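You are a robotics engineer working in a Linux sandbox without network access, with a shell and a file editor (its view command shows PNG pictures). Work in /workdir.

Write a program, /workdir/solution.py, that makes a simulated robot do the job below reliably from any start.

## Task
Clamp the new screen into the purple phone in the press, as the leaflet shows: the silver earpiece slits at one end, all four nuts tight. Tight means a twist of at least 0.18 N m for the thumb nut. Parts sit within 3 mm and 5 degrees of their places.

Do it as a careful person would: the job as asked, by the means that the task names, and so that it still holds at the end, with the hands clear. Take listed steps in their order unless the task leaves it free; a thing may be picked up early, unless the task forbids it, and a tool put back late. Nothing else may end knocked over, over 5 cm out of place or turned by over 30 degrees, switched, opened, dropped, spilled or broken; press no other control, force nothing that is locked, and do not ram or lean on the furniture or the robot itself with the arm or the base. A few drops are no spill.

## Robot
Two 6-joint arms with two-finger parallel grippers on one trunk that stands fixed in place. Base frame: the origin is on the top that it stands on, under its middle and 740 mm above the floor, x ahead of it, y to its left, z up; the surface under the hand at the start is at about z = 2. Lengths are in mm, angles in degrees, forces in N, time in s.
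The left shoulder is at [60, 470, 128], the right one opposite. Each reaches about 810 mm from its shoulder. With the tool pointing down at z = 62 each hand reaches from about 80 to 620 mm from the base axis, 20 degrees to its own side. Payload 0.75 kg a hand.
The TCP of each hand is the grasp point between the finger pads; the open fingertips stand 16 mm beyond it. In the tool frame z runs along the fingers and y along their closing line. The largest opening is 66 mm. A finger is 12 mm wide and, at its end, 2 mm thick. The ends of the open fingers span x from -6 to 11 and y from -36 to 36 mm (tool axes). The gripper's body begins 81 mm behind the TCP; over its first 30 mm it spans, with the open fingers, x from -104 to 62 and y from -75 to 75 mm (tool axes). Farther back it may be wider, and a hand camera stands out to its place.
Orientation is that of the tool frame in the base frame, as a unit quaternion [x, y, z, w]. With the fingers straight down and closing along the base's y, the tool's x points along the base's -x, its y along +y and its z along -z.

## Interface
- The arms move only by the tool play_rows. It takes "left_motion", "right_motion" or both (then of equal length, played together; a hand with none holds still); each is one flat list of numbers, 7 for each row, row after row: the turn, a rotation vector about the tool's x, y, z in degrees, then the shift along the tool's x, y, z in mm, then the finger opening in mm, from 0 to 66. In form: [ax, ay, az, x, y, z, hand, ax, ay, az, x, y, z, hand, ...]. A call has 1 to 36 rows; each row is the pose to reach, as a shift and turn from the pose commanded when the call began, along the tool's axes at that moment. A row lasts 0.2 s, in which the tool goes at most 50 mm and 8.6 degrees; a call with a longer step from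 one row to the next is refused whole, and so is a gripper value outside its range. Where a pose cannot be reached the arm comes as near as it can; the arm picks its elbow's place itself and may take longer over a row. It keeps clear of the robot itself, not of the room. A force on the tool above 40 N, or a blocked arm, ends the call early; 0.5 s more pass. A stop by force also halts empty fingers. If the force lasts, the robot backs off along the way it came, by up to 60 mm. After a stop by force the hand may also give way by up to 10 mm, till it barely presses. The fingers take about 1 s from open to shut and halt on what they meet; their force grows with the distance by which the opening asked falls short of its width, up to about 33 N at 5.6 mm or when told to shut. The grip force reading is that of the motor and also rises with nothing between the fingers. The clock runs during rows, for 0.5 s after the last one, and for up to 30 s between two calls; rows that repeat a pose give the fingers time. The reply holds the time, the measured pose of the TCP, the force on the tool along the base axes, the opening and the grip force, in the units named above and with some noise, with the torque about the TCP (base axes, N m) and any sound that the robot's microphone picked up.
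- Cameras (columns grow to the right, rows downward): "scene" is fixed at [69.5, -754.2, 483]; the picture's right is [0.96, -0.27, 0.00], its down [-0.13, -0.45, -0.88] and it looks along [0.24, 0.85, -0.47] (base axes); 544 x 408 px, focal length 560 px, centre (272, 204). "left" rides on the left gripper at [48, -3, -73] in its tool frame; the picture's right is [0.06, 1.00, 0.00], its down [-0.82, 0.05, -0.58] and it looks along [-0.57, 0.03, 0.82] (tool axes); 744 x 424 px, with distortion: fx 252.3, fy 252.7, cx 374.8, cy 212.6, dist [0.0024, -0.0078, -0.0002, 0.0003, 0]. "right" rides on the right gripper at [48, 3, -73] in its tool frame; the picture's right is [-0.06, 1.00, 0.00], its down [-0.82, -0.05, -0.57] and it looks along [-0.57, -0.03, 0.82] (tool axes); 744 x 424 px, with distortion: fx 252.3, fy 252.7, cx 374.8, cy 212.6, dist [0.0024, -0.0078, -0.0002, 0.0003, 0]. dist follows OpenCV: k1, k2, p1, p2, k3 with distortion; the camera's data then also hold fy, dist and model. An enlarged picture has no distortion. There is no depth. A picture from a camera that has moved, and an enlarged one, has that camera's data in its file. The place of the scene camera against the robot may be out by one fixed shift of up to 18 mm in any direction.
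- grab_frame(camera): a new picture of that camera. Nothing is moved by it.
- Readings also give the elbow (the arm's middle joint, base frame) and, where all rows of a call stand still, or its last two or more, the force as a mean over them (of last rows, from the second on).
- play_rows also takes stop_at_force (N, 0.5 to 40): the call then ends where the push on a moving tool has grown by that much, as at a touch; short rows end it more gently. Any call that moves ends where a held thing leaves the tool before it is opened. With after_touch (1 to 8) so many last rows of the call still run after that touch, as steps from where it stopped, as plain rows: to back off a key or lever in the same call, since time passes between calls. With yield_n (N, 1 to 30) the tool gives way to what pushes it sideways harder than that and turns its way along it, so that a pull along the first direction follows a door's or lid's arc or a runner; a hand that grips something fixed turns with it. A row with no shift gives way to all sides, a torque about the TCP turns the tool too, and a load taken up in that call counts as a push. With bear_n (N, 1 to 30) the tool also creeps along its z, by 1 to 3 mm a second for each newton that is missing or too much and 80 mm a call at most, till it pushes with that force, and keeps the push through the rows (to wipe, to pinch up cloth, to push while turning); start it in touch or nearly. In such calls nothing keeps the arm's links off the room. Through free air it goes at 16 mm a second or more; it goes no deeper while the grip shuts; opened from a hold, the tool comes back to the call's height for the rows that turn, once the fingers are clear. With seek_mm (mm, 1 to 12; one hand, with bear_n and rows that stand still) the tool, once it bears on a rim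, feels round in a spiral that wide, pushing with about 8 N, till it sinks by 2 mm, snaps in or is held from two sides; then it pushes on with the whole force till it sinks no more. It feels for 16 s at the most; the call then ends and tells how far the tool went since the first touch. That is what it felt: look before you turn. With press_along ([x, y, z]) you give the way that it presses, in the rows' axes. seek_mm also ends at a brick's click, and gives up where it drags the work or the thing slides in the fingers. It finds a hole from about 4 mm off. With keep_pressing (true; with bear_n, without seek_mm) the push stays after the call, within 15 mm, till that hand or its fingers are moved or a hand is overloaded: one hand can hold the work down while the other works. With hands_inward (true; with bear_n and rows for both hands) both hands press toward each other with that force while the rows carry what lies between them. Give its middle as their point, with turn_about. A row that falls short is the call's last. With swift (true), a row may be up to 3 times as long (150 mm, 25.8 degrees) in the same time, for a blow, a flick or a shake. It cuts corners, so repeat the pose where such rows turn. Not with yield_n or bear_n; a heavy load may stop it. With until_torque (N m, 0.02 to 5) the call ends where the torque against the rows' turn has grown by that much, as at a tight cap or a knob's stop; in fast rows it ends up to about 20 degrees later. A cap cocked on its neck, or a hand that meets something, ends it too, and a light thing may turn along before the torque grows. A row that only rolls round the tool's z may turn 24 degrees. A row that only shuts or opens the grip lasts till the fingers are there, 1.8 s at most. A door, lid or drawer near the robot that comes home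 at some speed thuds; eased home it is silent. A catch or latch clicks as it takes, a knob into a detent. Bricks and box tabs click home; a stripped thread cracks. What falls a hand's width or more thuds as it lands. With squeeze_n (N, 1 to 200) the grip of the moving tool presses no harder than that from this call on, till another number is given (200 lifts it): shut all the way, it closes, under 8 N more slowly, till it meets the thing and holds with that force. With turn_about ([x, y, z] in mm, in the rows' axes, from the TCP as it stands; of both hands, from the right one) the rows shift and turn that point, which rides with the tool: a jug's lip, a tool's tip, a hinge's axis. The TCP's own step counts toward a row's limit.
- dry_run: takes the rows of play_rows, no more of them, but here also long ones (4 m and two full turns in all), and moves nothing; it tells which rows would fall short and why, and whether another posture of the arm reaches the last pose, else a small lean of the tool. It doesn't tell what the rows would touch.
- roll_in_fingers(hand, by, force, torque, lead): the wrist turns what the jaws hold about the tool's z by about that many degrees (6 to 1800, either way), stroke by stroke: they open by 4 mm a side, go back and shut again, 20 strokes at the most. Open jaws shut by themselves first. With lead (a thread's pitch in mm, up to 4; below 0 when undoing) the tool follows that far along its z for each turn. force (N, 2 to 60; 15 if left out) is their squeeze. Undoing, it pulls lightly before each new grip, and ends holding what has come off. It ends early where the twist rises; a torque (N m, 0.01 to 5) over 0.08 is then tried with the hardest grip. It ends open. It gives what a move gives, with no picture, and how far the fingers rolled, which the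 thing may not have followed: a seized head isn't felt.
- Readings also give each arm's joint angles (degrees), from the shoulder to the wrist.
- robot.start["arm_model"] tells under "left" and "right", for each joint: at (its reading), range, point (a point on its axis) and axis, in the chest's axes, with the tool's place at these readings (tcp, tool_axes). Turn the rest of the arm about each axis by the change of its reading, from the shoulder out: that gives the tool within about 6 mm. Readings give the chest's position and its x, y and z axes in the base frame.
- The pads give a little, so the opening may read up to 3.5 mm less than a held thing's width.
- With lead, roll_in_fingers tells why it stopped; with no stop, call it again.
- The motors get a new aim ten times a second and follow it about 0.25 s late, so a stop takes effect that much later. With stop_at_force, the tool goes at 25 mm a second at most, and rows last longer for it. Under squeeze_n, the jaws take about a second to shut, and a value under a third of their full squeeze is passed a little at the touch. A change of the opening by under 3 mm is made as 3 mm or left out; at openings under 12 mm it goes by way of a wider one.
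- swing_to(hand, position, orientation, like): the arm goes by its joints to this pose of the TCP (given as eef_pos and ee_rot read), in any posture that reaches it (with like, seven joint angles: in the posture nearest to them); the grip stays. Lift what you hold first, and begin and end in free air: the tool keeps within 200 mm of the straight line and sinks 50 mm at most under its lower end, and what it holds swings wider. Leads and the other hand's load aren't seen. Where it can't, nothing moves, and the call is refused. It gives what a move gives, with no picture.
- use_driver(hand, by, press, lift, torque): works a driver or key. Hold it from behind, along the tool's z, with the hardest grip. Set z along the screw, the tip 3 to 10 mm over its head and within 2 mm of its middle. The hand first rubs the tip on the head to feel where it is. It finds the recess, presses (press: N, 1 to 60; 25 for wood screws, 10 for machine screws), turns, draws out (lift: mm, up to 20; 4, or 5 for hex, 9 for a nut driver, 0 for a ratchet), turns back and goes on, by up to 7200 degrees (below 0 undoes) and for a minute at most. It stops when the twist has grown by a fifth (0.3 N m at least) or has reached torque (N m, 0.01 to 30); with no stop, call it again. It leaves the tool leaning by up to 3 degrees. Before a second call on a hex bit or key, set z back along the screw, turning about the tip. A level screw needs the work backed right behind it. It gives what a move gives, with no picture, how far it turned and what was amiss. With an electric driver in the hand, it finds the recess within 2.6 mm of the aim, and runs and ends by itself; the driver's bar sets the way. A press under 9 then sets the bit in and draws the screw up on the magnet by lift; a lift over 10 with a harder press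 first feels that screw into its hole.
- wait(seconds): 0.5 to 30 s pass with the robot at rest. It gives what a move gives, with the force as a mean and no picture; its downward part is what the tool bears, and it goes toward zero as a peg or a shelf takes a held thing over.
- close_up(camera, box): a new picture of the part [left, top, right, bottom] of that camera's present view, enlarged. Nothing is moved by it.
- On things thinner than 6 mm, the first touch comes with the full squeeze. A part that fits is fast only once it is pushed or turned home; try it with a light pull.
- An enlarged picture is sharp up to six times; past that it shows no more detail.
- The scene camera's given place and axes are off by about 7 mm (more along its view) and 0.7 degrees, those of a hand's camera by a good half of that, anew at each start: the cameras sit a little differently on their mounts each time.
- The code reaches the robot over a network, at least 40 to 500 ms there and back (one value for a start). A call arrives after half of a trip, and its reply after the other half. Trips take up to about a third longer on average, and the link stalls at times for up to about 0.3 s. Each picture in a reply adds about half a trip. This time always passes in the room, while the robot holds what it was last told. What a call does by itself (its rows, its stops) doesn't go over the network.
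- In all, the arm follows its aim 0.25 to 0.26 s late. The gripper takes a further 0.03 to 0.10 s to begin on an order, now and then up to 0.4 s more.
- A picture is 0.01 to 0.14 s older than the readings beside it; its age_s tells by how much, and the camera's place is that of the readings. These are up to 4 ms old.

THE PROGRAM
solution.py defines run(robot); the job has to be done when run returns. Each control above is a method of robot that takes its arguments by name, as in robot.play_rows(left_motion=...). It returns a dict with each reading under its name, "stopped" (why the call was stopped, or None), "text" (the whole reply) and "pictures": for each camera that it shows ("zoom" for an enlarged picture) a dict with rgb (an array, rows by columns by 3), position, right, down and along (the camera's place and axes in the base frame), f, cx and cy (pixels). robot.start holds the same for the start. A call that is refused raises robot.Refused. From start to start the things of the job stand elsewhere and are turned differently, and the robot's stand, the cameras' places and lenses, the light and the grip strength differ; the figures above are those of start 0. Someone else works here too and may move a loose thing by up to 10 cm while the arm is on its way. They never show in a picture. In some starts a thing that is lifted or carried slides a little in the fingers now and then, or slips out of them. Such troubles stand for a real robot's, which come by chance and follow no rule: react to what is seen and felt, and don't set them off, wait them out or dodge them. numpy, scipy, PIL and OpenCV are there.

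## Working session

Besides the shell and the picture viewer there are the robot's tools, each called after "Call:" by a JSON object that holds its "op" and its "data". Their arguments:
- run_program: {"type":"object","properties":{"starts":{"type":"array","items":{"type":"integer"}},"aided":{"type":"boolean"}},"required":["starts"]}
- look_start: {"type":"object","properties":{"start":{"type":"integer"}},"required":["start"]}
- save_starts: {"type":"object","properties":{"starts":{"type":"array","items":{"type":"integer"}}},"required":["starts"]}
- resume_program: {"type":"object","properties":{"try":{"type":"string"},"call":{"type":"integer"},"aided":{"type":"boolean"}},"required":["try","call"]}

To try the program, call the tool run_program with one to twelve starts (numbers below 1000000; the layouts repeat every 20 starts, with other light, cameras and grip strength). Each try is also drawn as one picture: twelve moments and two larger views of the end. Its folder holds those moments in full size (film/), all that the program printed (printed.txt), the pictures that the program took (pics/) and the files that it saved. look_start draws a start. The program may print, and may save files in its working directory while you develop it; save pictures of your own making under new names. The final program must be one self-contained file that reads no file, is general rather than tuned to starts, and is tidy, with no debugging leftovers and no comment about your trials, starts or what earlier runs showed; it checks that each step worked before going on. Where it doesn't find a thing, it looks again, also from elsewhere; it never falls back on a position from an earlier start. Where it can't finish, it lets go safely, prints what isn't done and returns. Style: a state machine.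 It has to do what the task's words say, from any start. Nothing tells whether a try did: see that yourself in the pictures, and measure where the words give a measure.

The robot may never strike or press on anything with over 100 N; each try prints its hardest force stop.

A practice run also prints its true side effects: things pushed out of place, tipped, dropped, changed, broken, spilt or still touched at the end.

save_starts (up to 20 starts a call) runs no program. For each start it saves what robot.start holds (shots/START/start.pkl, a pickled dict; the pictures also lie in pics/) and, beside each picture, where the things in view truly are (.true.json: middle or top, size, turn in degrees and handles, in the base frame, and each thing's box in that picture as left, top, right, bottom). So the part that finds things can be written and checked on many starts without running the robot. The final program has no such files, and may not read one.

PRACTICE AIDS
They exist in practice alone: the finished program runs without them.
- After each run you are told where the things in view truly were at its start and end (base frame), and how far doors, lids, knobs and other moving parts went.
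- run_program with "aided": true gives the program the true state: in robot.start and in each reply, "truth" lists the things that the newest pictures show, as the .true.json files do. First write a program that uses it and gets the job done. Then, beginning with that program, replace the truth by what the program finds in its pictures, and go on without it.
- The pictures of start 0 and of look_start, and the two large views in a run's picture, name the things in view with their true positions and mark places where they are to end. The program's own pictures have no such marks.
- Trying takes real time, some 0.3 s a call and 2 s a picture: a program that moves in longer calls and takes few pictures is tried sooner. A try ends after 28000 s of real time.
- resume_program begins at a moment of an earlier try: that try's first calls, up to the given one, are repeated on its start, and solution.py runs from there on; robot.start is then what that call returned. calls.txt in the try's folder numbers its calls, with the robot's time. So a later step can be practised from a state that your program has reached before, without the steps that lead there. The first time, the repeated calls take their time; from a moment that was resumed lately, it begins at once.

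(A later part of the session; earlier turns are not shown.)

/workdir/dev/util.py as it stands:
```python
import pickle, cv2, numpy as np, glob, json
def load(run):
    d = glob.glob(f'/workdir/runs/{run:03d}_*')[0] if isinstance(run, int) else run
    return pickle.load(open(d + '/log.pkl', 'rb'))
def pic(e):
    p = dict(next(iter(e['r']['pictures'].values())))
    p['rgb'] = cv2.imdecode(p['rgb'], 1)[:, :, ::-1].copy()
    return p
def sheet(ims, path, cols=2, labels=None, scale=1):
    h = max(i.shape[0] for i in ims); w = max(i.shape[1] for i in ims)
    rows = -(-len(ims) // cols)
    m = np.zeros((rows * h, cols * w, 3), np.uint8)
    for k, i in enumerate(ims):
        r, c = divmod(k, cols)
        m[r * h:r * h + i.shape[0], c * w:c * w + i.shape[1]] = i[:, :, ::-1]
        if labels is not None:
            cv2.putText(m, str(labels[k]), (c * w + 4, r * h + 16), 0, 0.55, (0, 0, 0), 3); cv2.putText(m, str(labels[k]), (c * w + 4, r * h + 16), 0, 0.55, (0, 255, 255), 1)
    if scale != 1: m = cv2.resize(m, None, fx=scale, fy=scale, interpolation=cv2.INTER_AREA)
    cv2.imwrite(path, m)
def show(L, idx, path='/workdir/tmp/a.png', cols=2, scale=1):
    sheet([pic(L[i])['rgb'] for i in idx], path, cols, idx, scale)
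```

View /workdir/tmp/a.png

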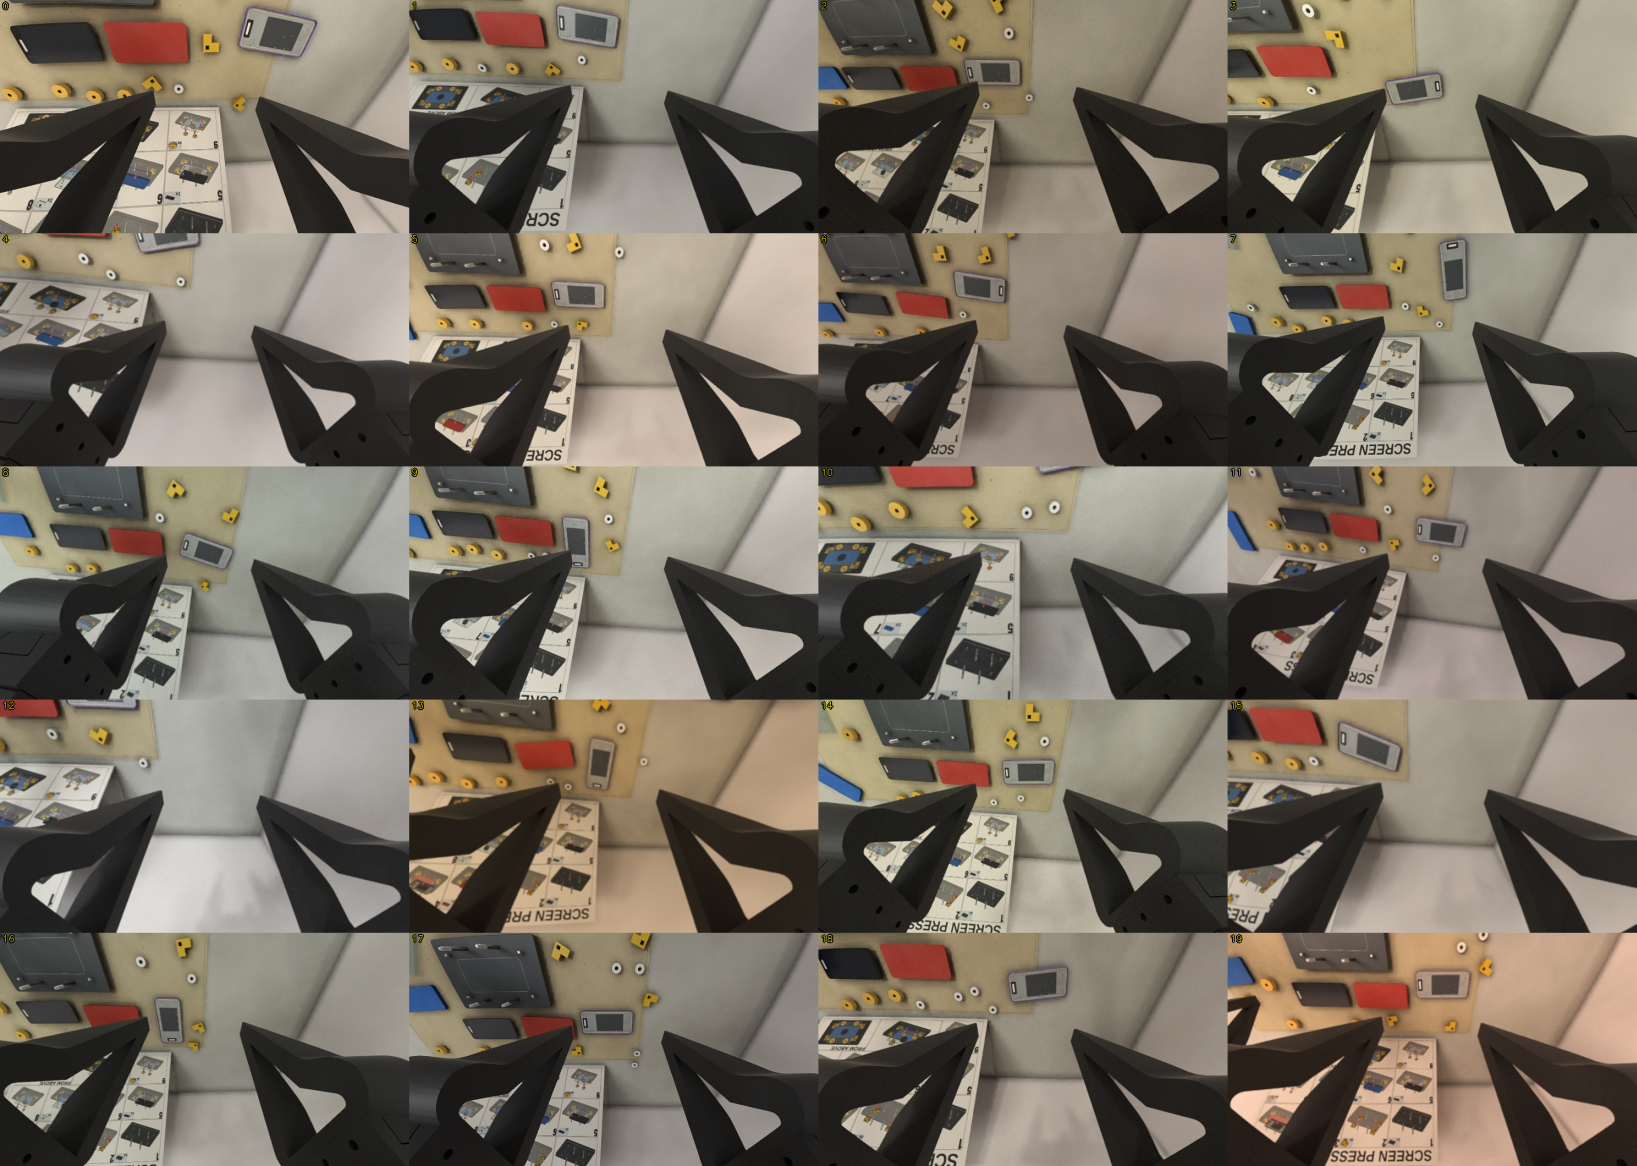

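```bash
cd /workdir/dev; python3 -c "
from util import *
L=load(6)
for i in range(48,110):
    e=L[i]
    if e['r']['pictures']:
        p=pic(e); print(i,e['name'],e['tag'],e['kw'],round(p['f']),np.round(p['position']))
L2=load(5)
for i in range(110,len(L2)):
    e=L2[i]
    if e['r']['pictures']:
        p=pic(e); print(i,e['name'],e['tag'],round(p['f']),np.round(p['position']))
show(L,[i for i in range(99,110) if L[i]['r']['pictures']],'/workdir/tmp/a.png',2)
" | cut -c1-150; cat ../shots/1/pics/000_left.json; cat ../shots/4/pics/000_left.json; grep -n finger -A6 t_press1.py | head -20
```

```text
50 grab_frame stop {'camera': 'left'} 252 [356. 260. 130.]
51 close_up stop {'camera': 'left', 'box': [282.0429543611594, 95.92651903008567, 491.0047979045424, 215.01230083437923]} 898 [356. 260. 130.]
54 grab_frame stop {'camera': 'left'} 252 [310. 219. 130.]
55 close_up stop {'camera': 'left', 'box': [269.64525906259166, 109.16166249575522, 473.90692208415066, 225.5688467983641]} 919 [310. 219. 129.]
58 grab_frame stop {'camera': 'left'} 252 [335. 172. 128.]
59 close_up stop {'camera': 'left', 'box': [251.75890067408045, 94.02041556834192, 461.96384913263296, 213.81463350708688]} 892 [335. 172. 128.]
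62 grab_frame stop {'camera': 'left'} 252 [250. 266. 134.]
63 close_up stop {'camera': 'left', 'box': [272.4848365583204, 101.78991883403009, 473.50897626856823, 216.35206296997777]} 934 [250. 266. 134.]
66 grab_frame phone {'camera': 'left'} 252 [344. 377. 163.]
67 close_up phone {'camera': 'left', 'box': [202.01458443165345, 29.494698295108364, 574.4075307993502, 241.71863547239792]} 501 [344. 377. 163.]
70 grab_frame phone {'camera': 'left'} 252 [293. 327. 163.]
71 close_up phone {'camera': 'left', 'box': [184.66914894058675, 37.729794013032034, 552.3614485437474, 247.27486798042466]} 508 [293. 327. 163.]
74 grab_frame phone {'camera': 'left'} 252 [338. 281. 160.]
75 close_up phone {'camera': 'left', 'box': [167.213137796764, 16.90412995732332, 551.5375858237403, 235.9277401232345]} 484 [338. 281. 160.]
79 grab_frame spacer {'camera': 'left'} 252 [187. 323. 140.]
80 close_up spacer {'camera': 'left', 'box': [296.87014156807663, 109.8211090085372, 450.95221384025217, 197.6313222389168]} 1218 [186. 323. 140.]
83 grab_frame spacer {'camera': 'left'} 252 [172. 285. 138.]
84 close_up spacer {'camera': 'left', 'box': [290.80487346472444, 105.60645033643716, 447.2194708405758, 194.74595206676105]} 1200 [172. 285. 138.]
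87 grab_frame red {'camera': 'left'} 252 [315. 113. 160.]
88 close_up red {'camera': 'left', 'box': [166.58448143262513, 34.63404557250561, 553.3603567345468, 255.05470569080506]} 482 [314. 113. 160.]
91 grab_frame red {'camera': 'left'} 252 [359. 162. 160.]
92 close_up red {'camera': 'left', 'box': [188.5477662708744, 39.66304170566195, 574.1624162617135, 259.42192825958097]} 484 [359. 162. 160.]
95 grab_frame nut {'camera': 'left'} 252 [406.  80. 124.]
96 close_up nut {'camera': 'left', 'box': [292.4299509819739, 128.21811811740827, 499.41883036793695, 246.179522498656]} 907 [406.  80. 123.]
99 grab_frame fingers {'camera': 'left'} 252 [261. 327. 168.]
100 close_up fingers {'camera': 'left', 'box': [250, 130, 500, 272]} 751 [261. 327. 168.]
102 grab_frame fingers {'camera': 'left'} 252 [261. 327. 168.]
103 close_up fingers {'camera': 'left', 'box': [250, 130, 500, 272]} 751 [261. 327. 168.]
105 grab_frame fingers {'camera': 'left'} 252 [261. 328. 167.]
106 close_up fingers {'camera': 'left', 'box': [250, 130, 500, 272]} 751 [261. 328. 167.]
108 grab_frame fingers {'camera': 'left'} 252 [261. 328. 167.]
109 close_up fingers {'camera': 'left', 'box': [250, 130, 500, 272]} 751 [261. 328. 167.]
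112 grab_frame fingers 252 [ 82. 112. 165.]
113 close_up fingers 751 [ 82. 112. 165.]
117 grab_frame plate 252 [ 119. -238.  186.]
118 close_up plate 382 [ 119. -238.  186.]
121 grab_frame plate 252 [ 146. -285.  184.]
122 close_up plate 386 [ 146. -285.  184.]
125 grab_frame screen 252 [310. -39. 186.]
126 close_up screen 568 [310. -39. 186.]
129 grab_frame screen 252 [339. -86. 184.]
130 close_up screen 570 [339. -86. 184.]
133 grab_frame nut 252 [ 367. -144.  177.]
134 close_up nut 866 [ 367. -144.  177.]
137 grab_frame nut 252 [ 396. -192.  177.]
138 close_up nut 869 [ 396. -192.  177.]
141 grab_frame blue 252 [ 362. -254.  179.]
142 close_up blue 561 [ 362. -254.  179.]
145 grab_frame blue 252 [ 390. -300.  179.]
146 close_up blue 560 [ 390. -300.  179.]
{"position": [298.7, 305.2, 356.7], "right": [-0.0572, 0.9983, 0.0095], "down": [0.8265, 0.0421, 0.5615], "along": [0.5601, 0.04, -0.8275], "f": 252.3, "cx": 374.8, "cy": 212.6, "fy": 252.7, "dist": [0.0024, -0.0078, -0.0002, 0.0003, 0], "model": "radial", "age_s": 0.051}{"position": [342.2, 400.4, 368.9], "right": [-0.0615, 0.9981, 0.0058], "down": [0.8275, 0.0477, 0.5594], "along": [0.5581, 0.0392, -0.8289], "f": 252.3, "cx": 374.8, "cy": 212.6, "fy": 252.7, "dist": [0.0024, -0.0078, -0.0002, 0.0003, 0], "model": "radial", "age_s": 0.023}8:def finger(v,uv,Pc):
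9-    f=np.c_[(uv[:,0]-v.cx)/v.f*252.3+374.8,(uv[:,1]-v.cy)/v.f*252.3+212.6]
10-    m=np.zeros((424,744),np.uint8)
11-    if v.cam=='left':
12-        cv2.fillPoly(m,[np.array([[0,232],[282,160],[290,190],[190,424],[0,424]]),np.array([[744,268],[468,170],[458,200],[535,424],[744,424]])],1)
13-    else:
14-        cv2.fillPoly(m,[np.array([[0,268],[292,178],[300,205],[232,424],[0,424]]),np.array([[744,238],[458,168],[452,195],[565,424],[744,424]])],1)
--
23:        try: bundle(g,m0,par,[],Rs=(30,20,10,5),mask=finger,verbose=False)
24-        except Exception as e: continue
25:        o=observe(vs[0],g[0][0],m0(par,None),3,8,finger); sc=(o['ok']&(abs(o['d'])<1.2)).sum()
26-        if best is None or sc>best[0]: best=(sc,g[0][0])
27-    print(vs[0].i,best[0],log3(vs[0].T@best[1]))
28:    groups.append([best[1],vs]); ims.append(draw(vs[0],best[1],m0(par,None),3,finger))
29-  sheet(ims,'../tmp/a.png')
30:  par=bundle(groups,m0,par,['Wo','ro'],mask=finger)
31-  pickle.dump(([g[0] for g in groups],par),open('../tmp/press1.pkl','wb'))
32-  for X,vs in groups: print(log3(vs[0].T@X))
```

View /workdir/tmp/a.png

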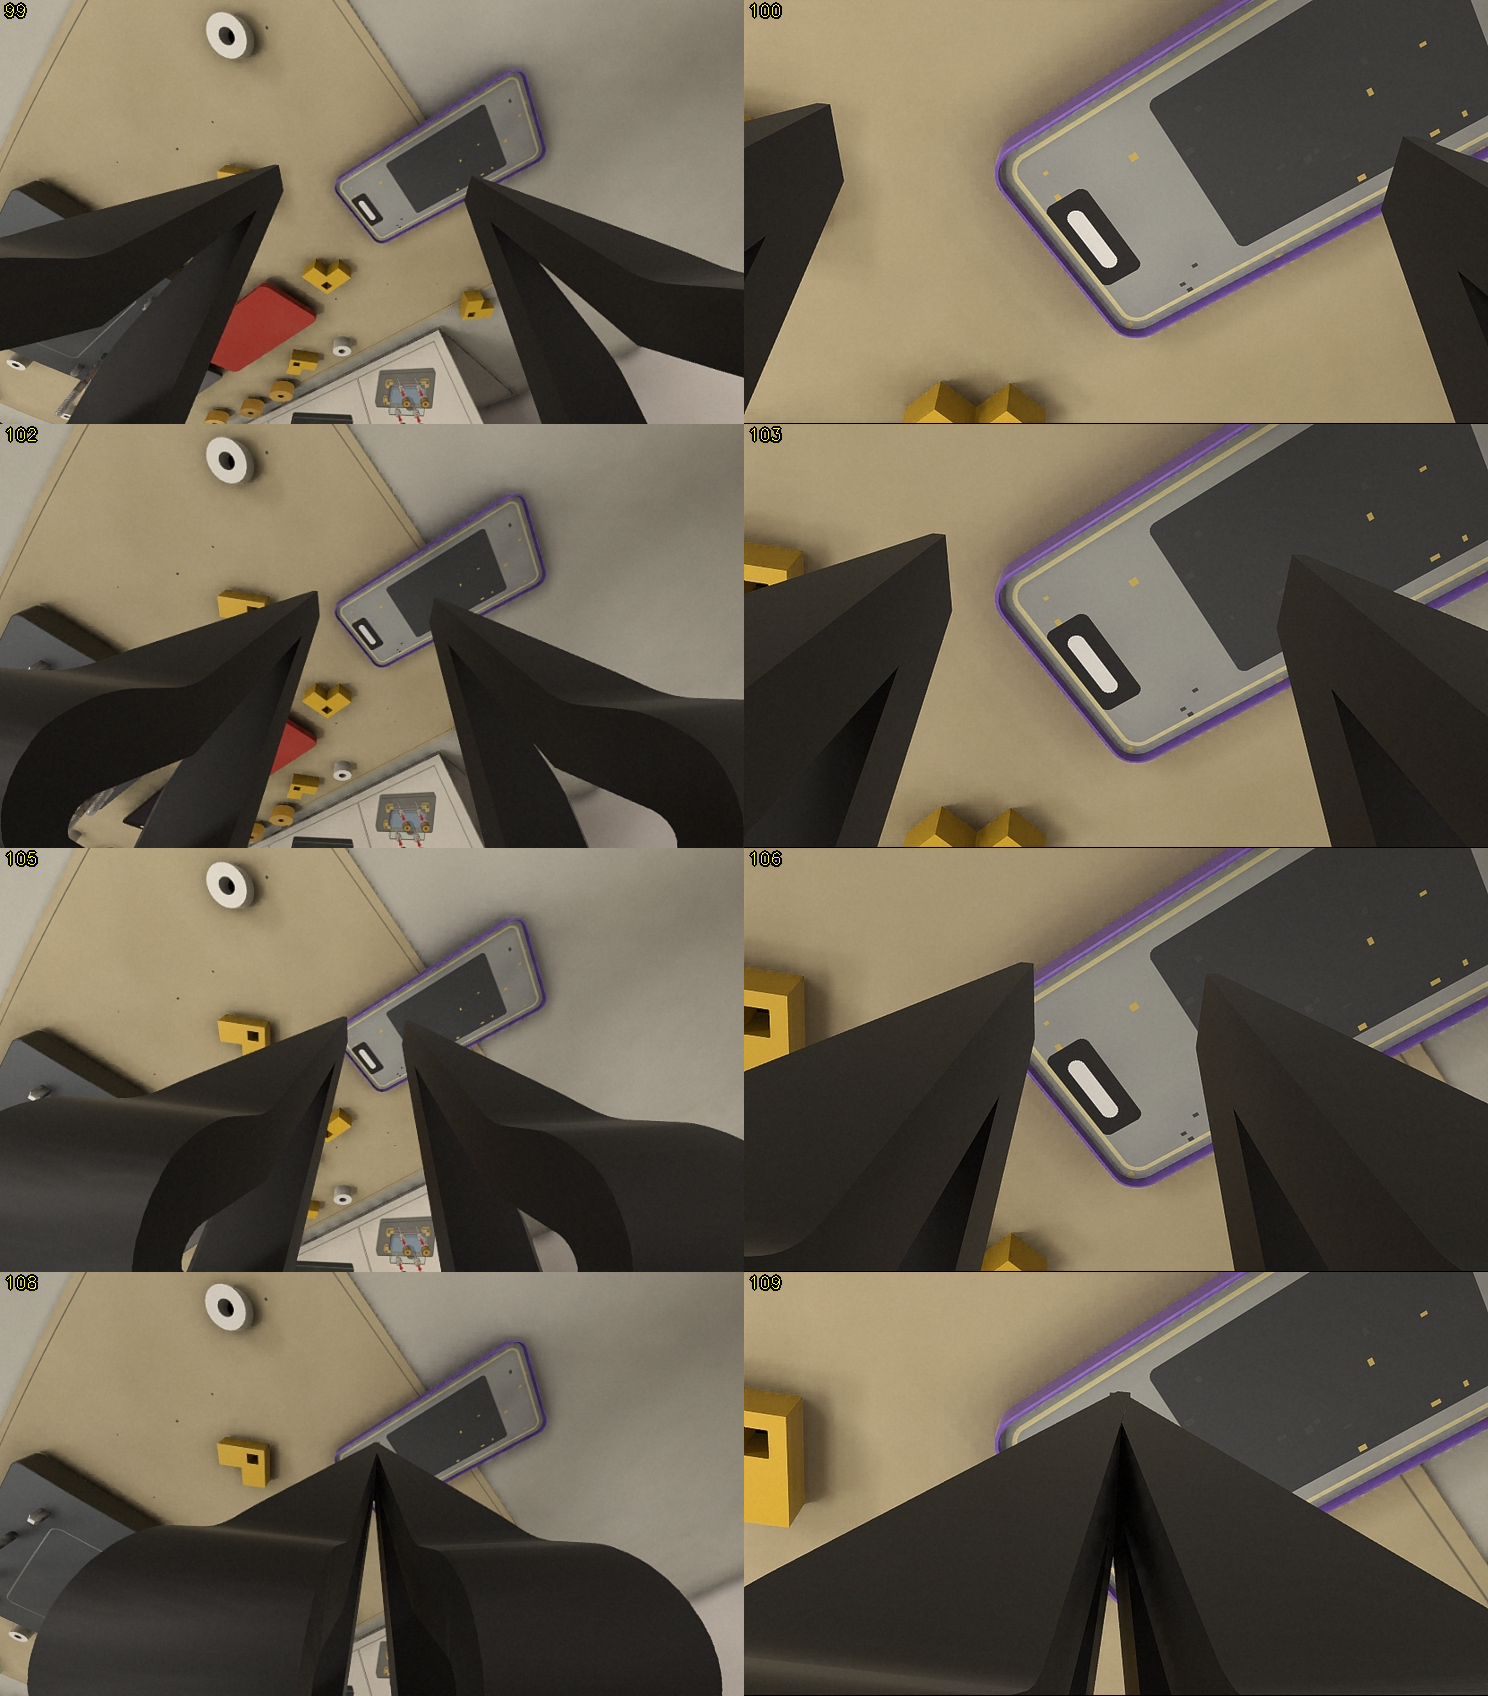

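```bash
cd /workdir/dev; python3 -c "
from util import *
L=load(6)
show(L,[51,55,59,63,67,71,80,96],'/workdir/tmp/a.png',2)
L=load(5)
show(L,[118,122,126,130,134,142],'/workdir/tmp/b.png',2)
"
```

```text
(no output)
```

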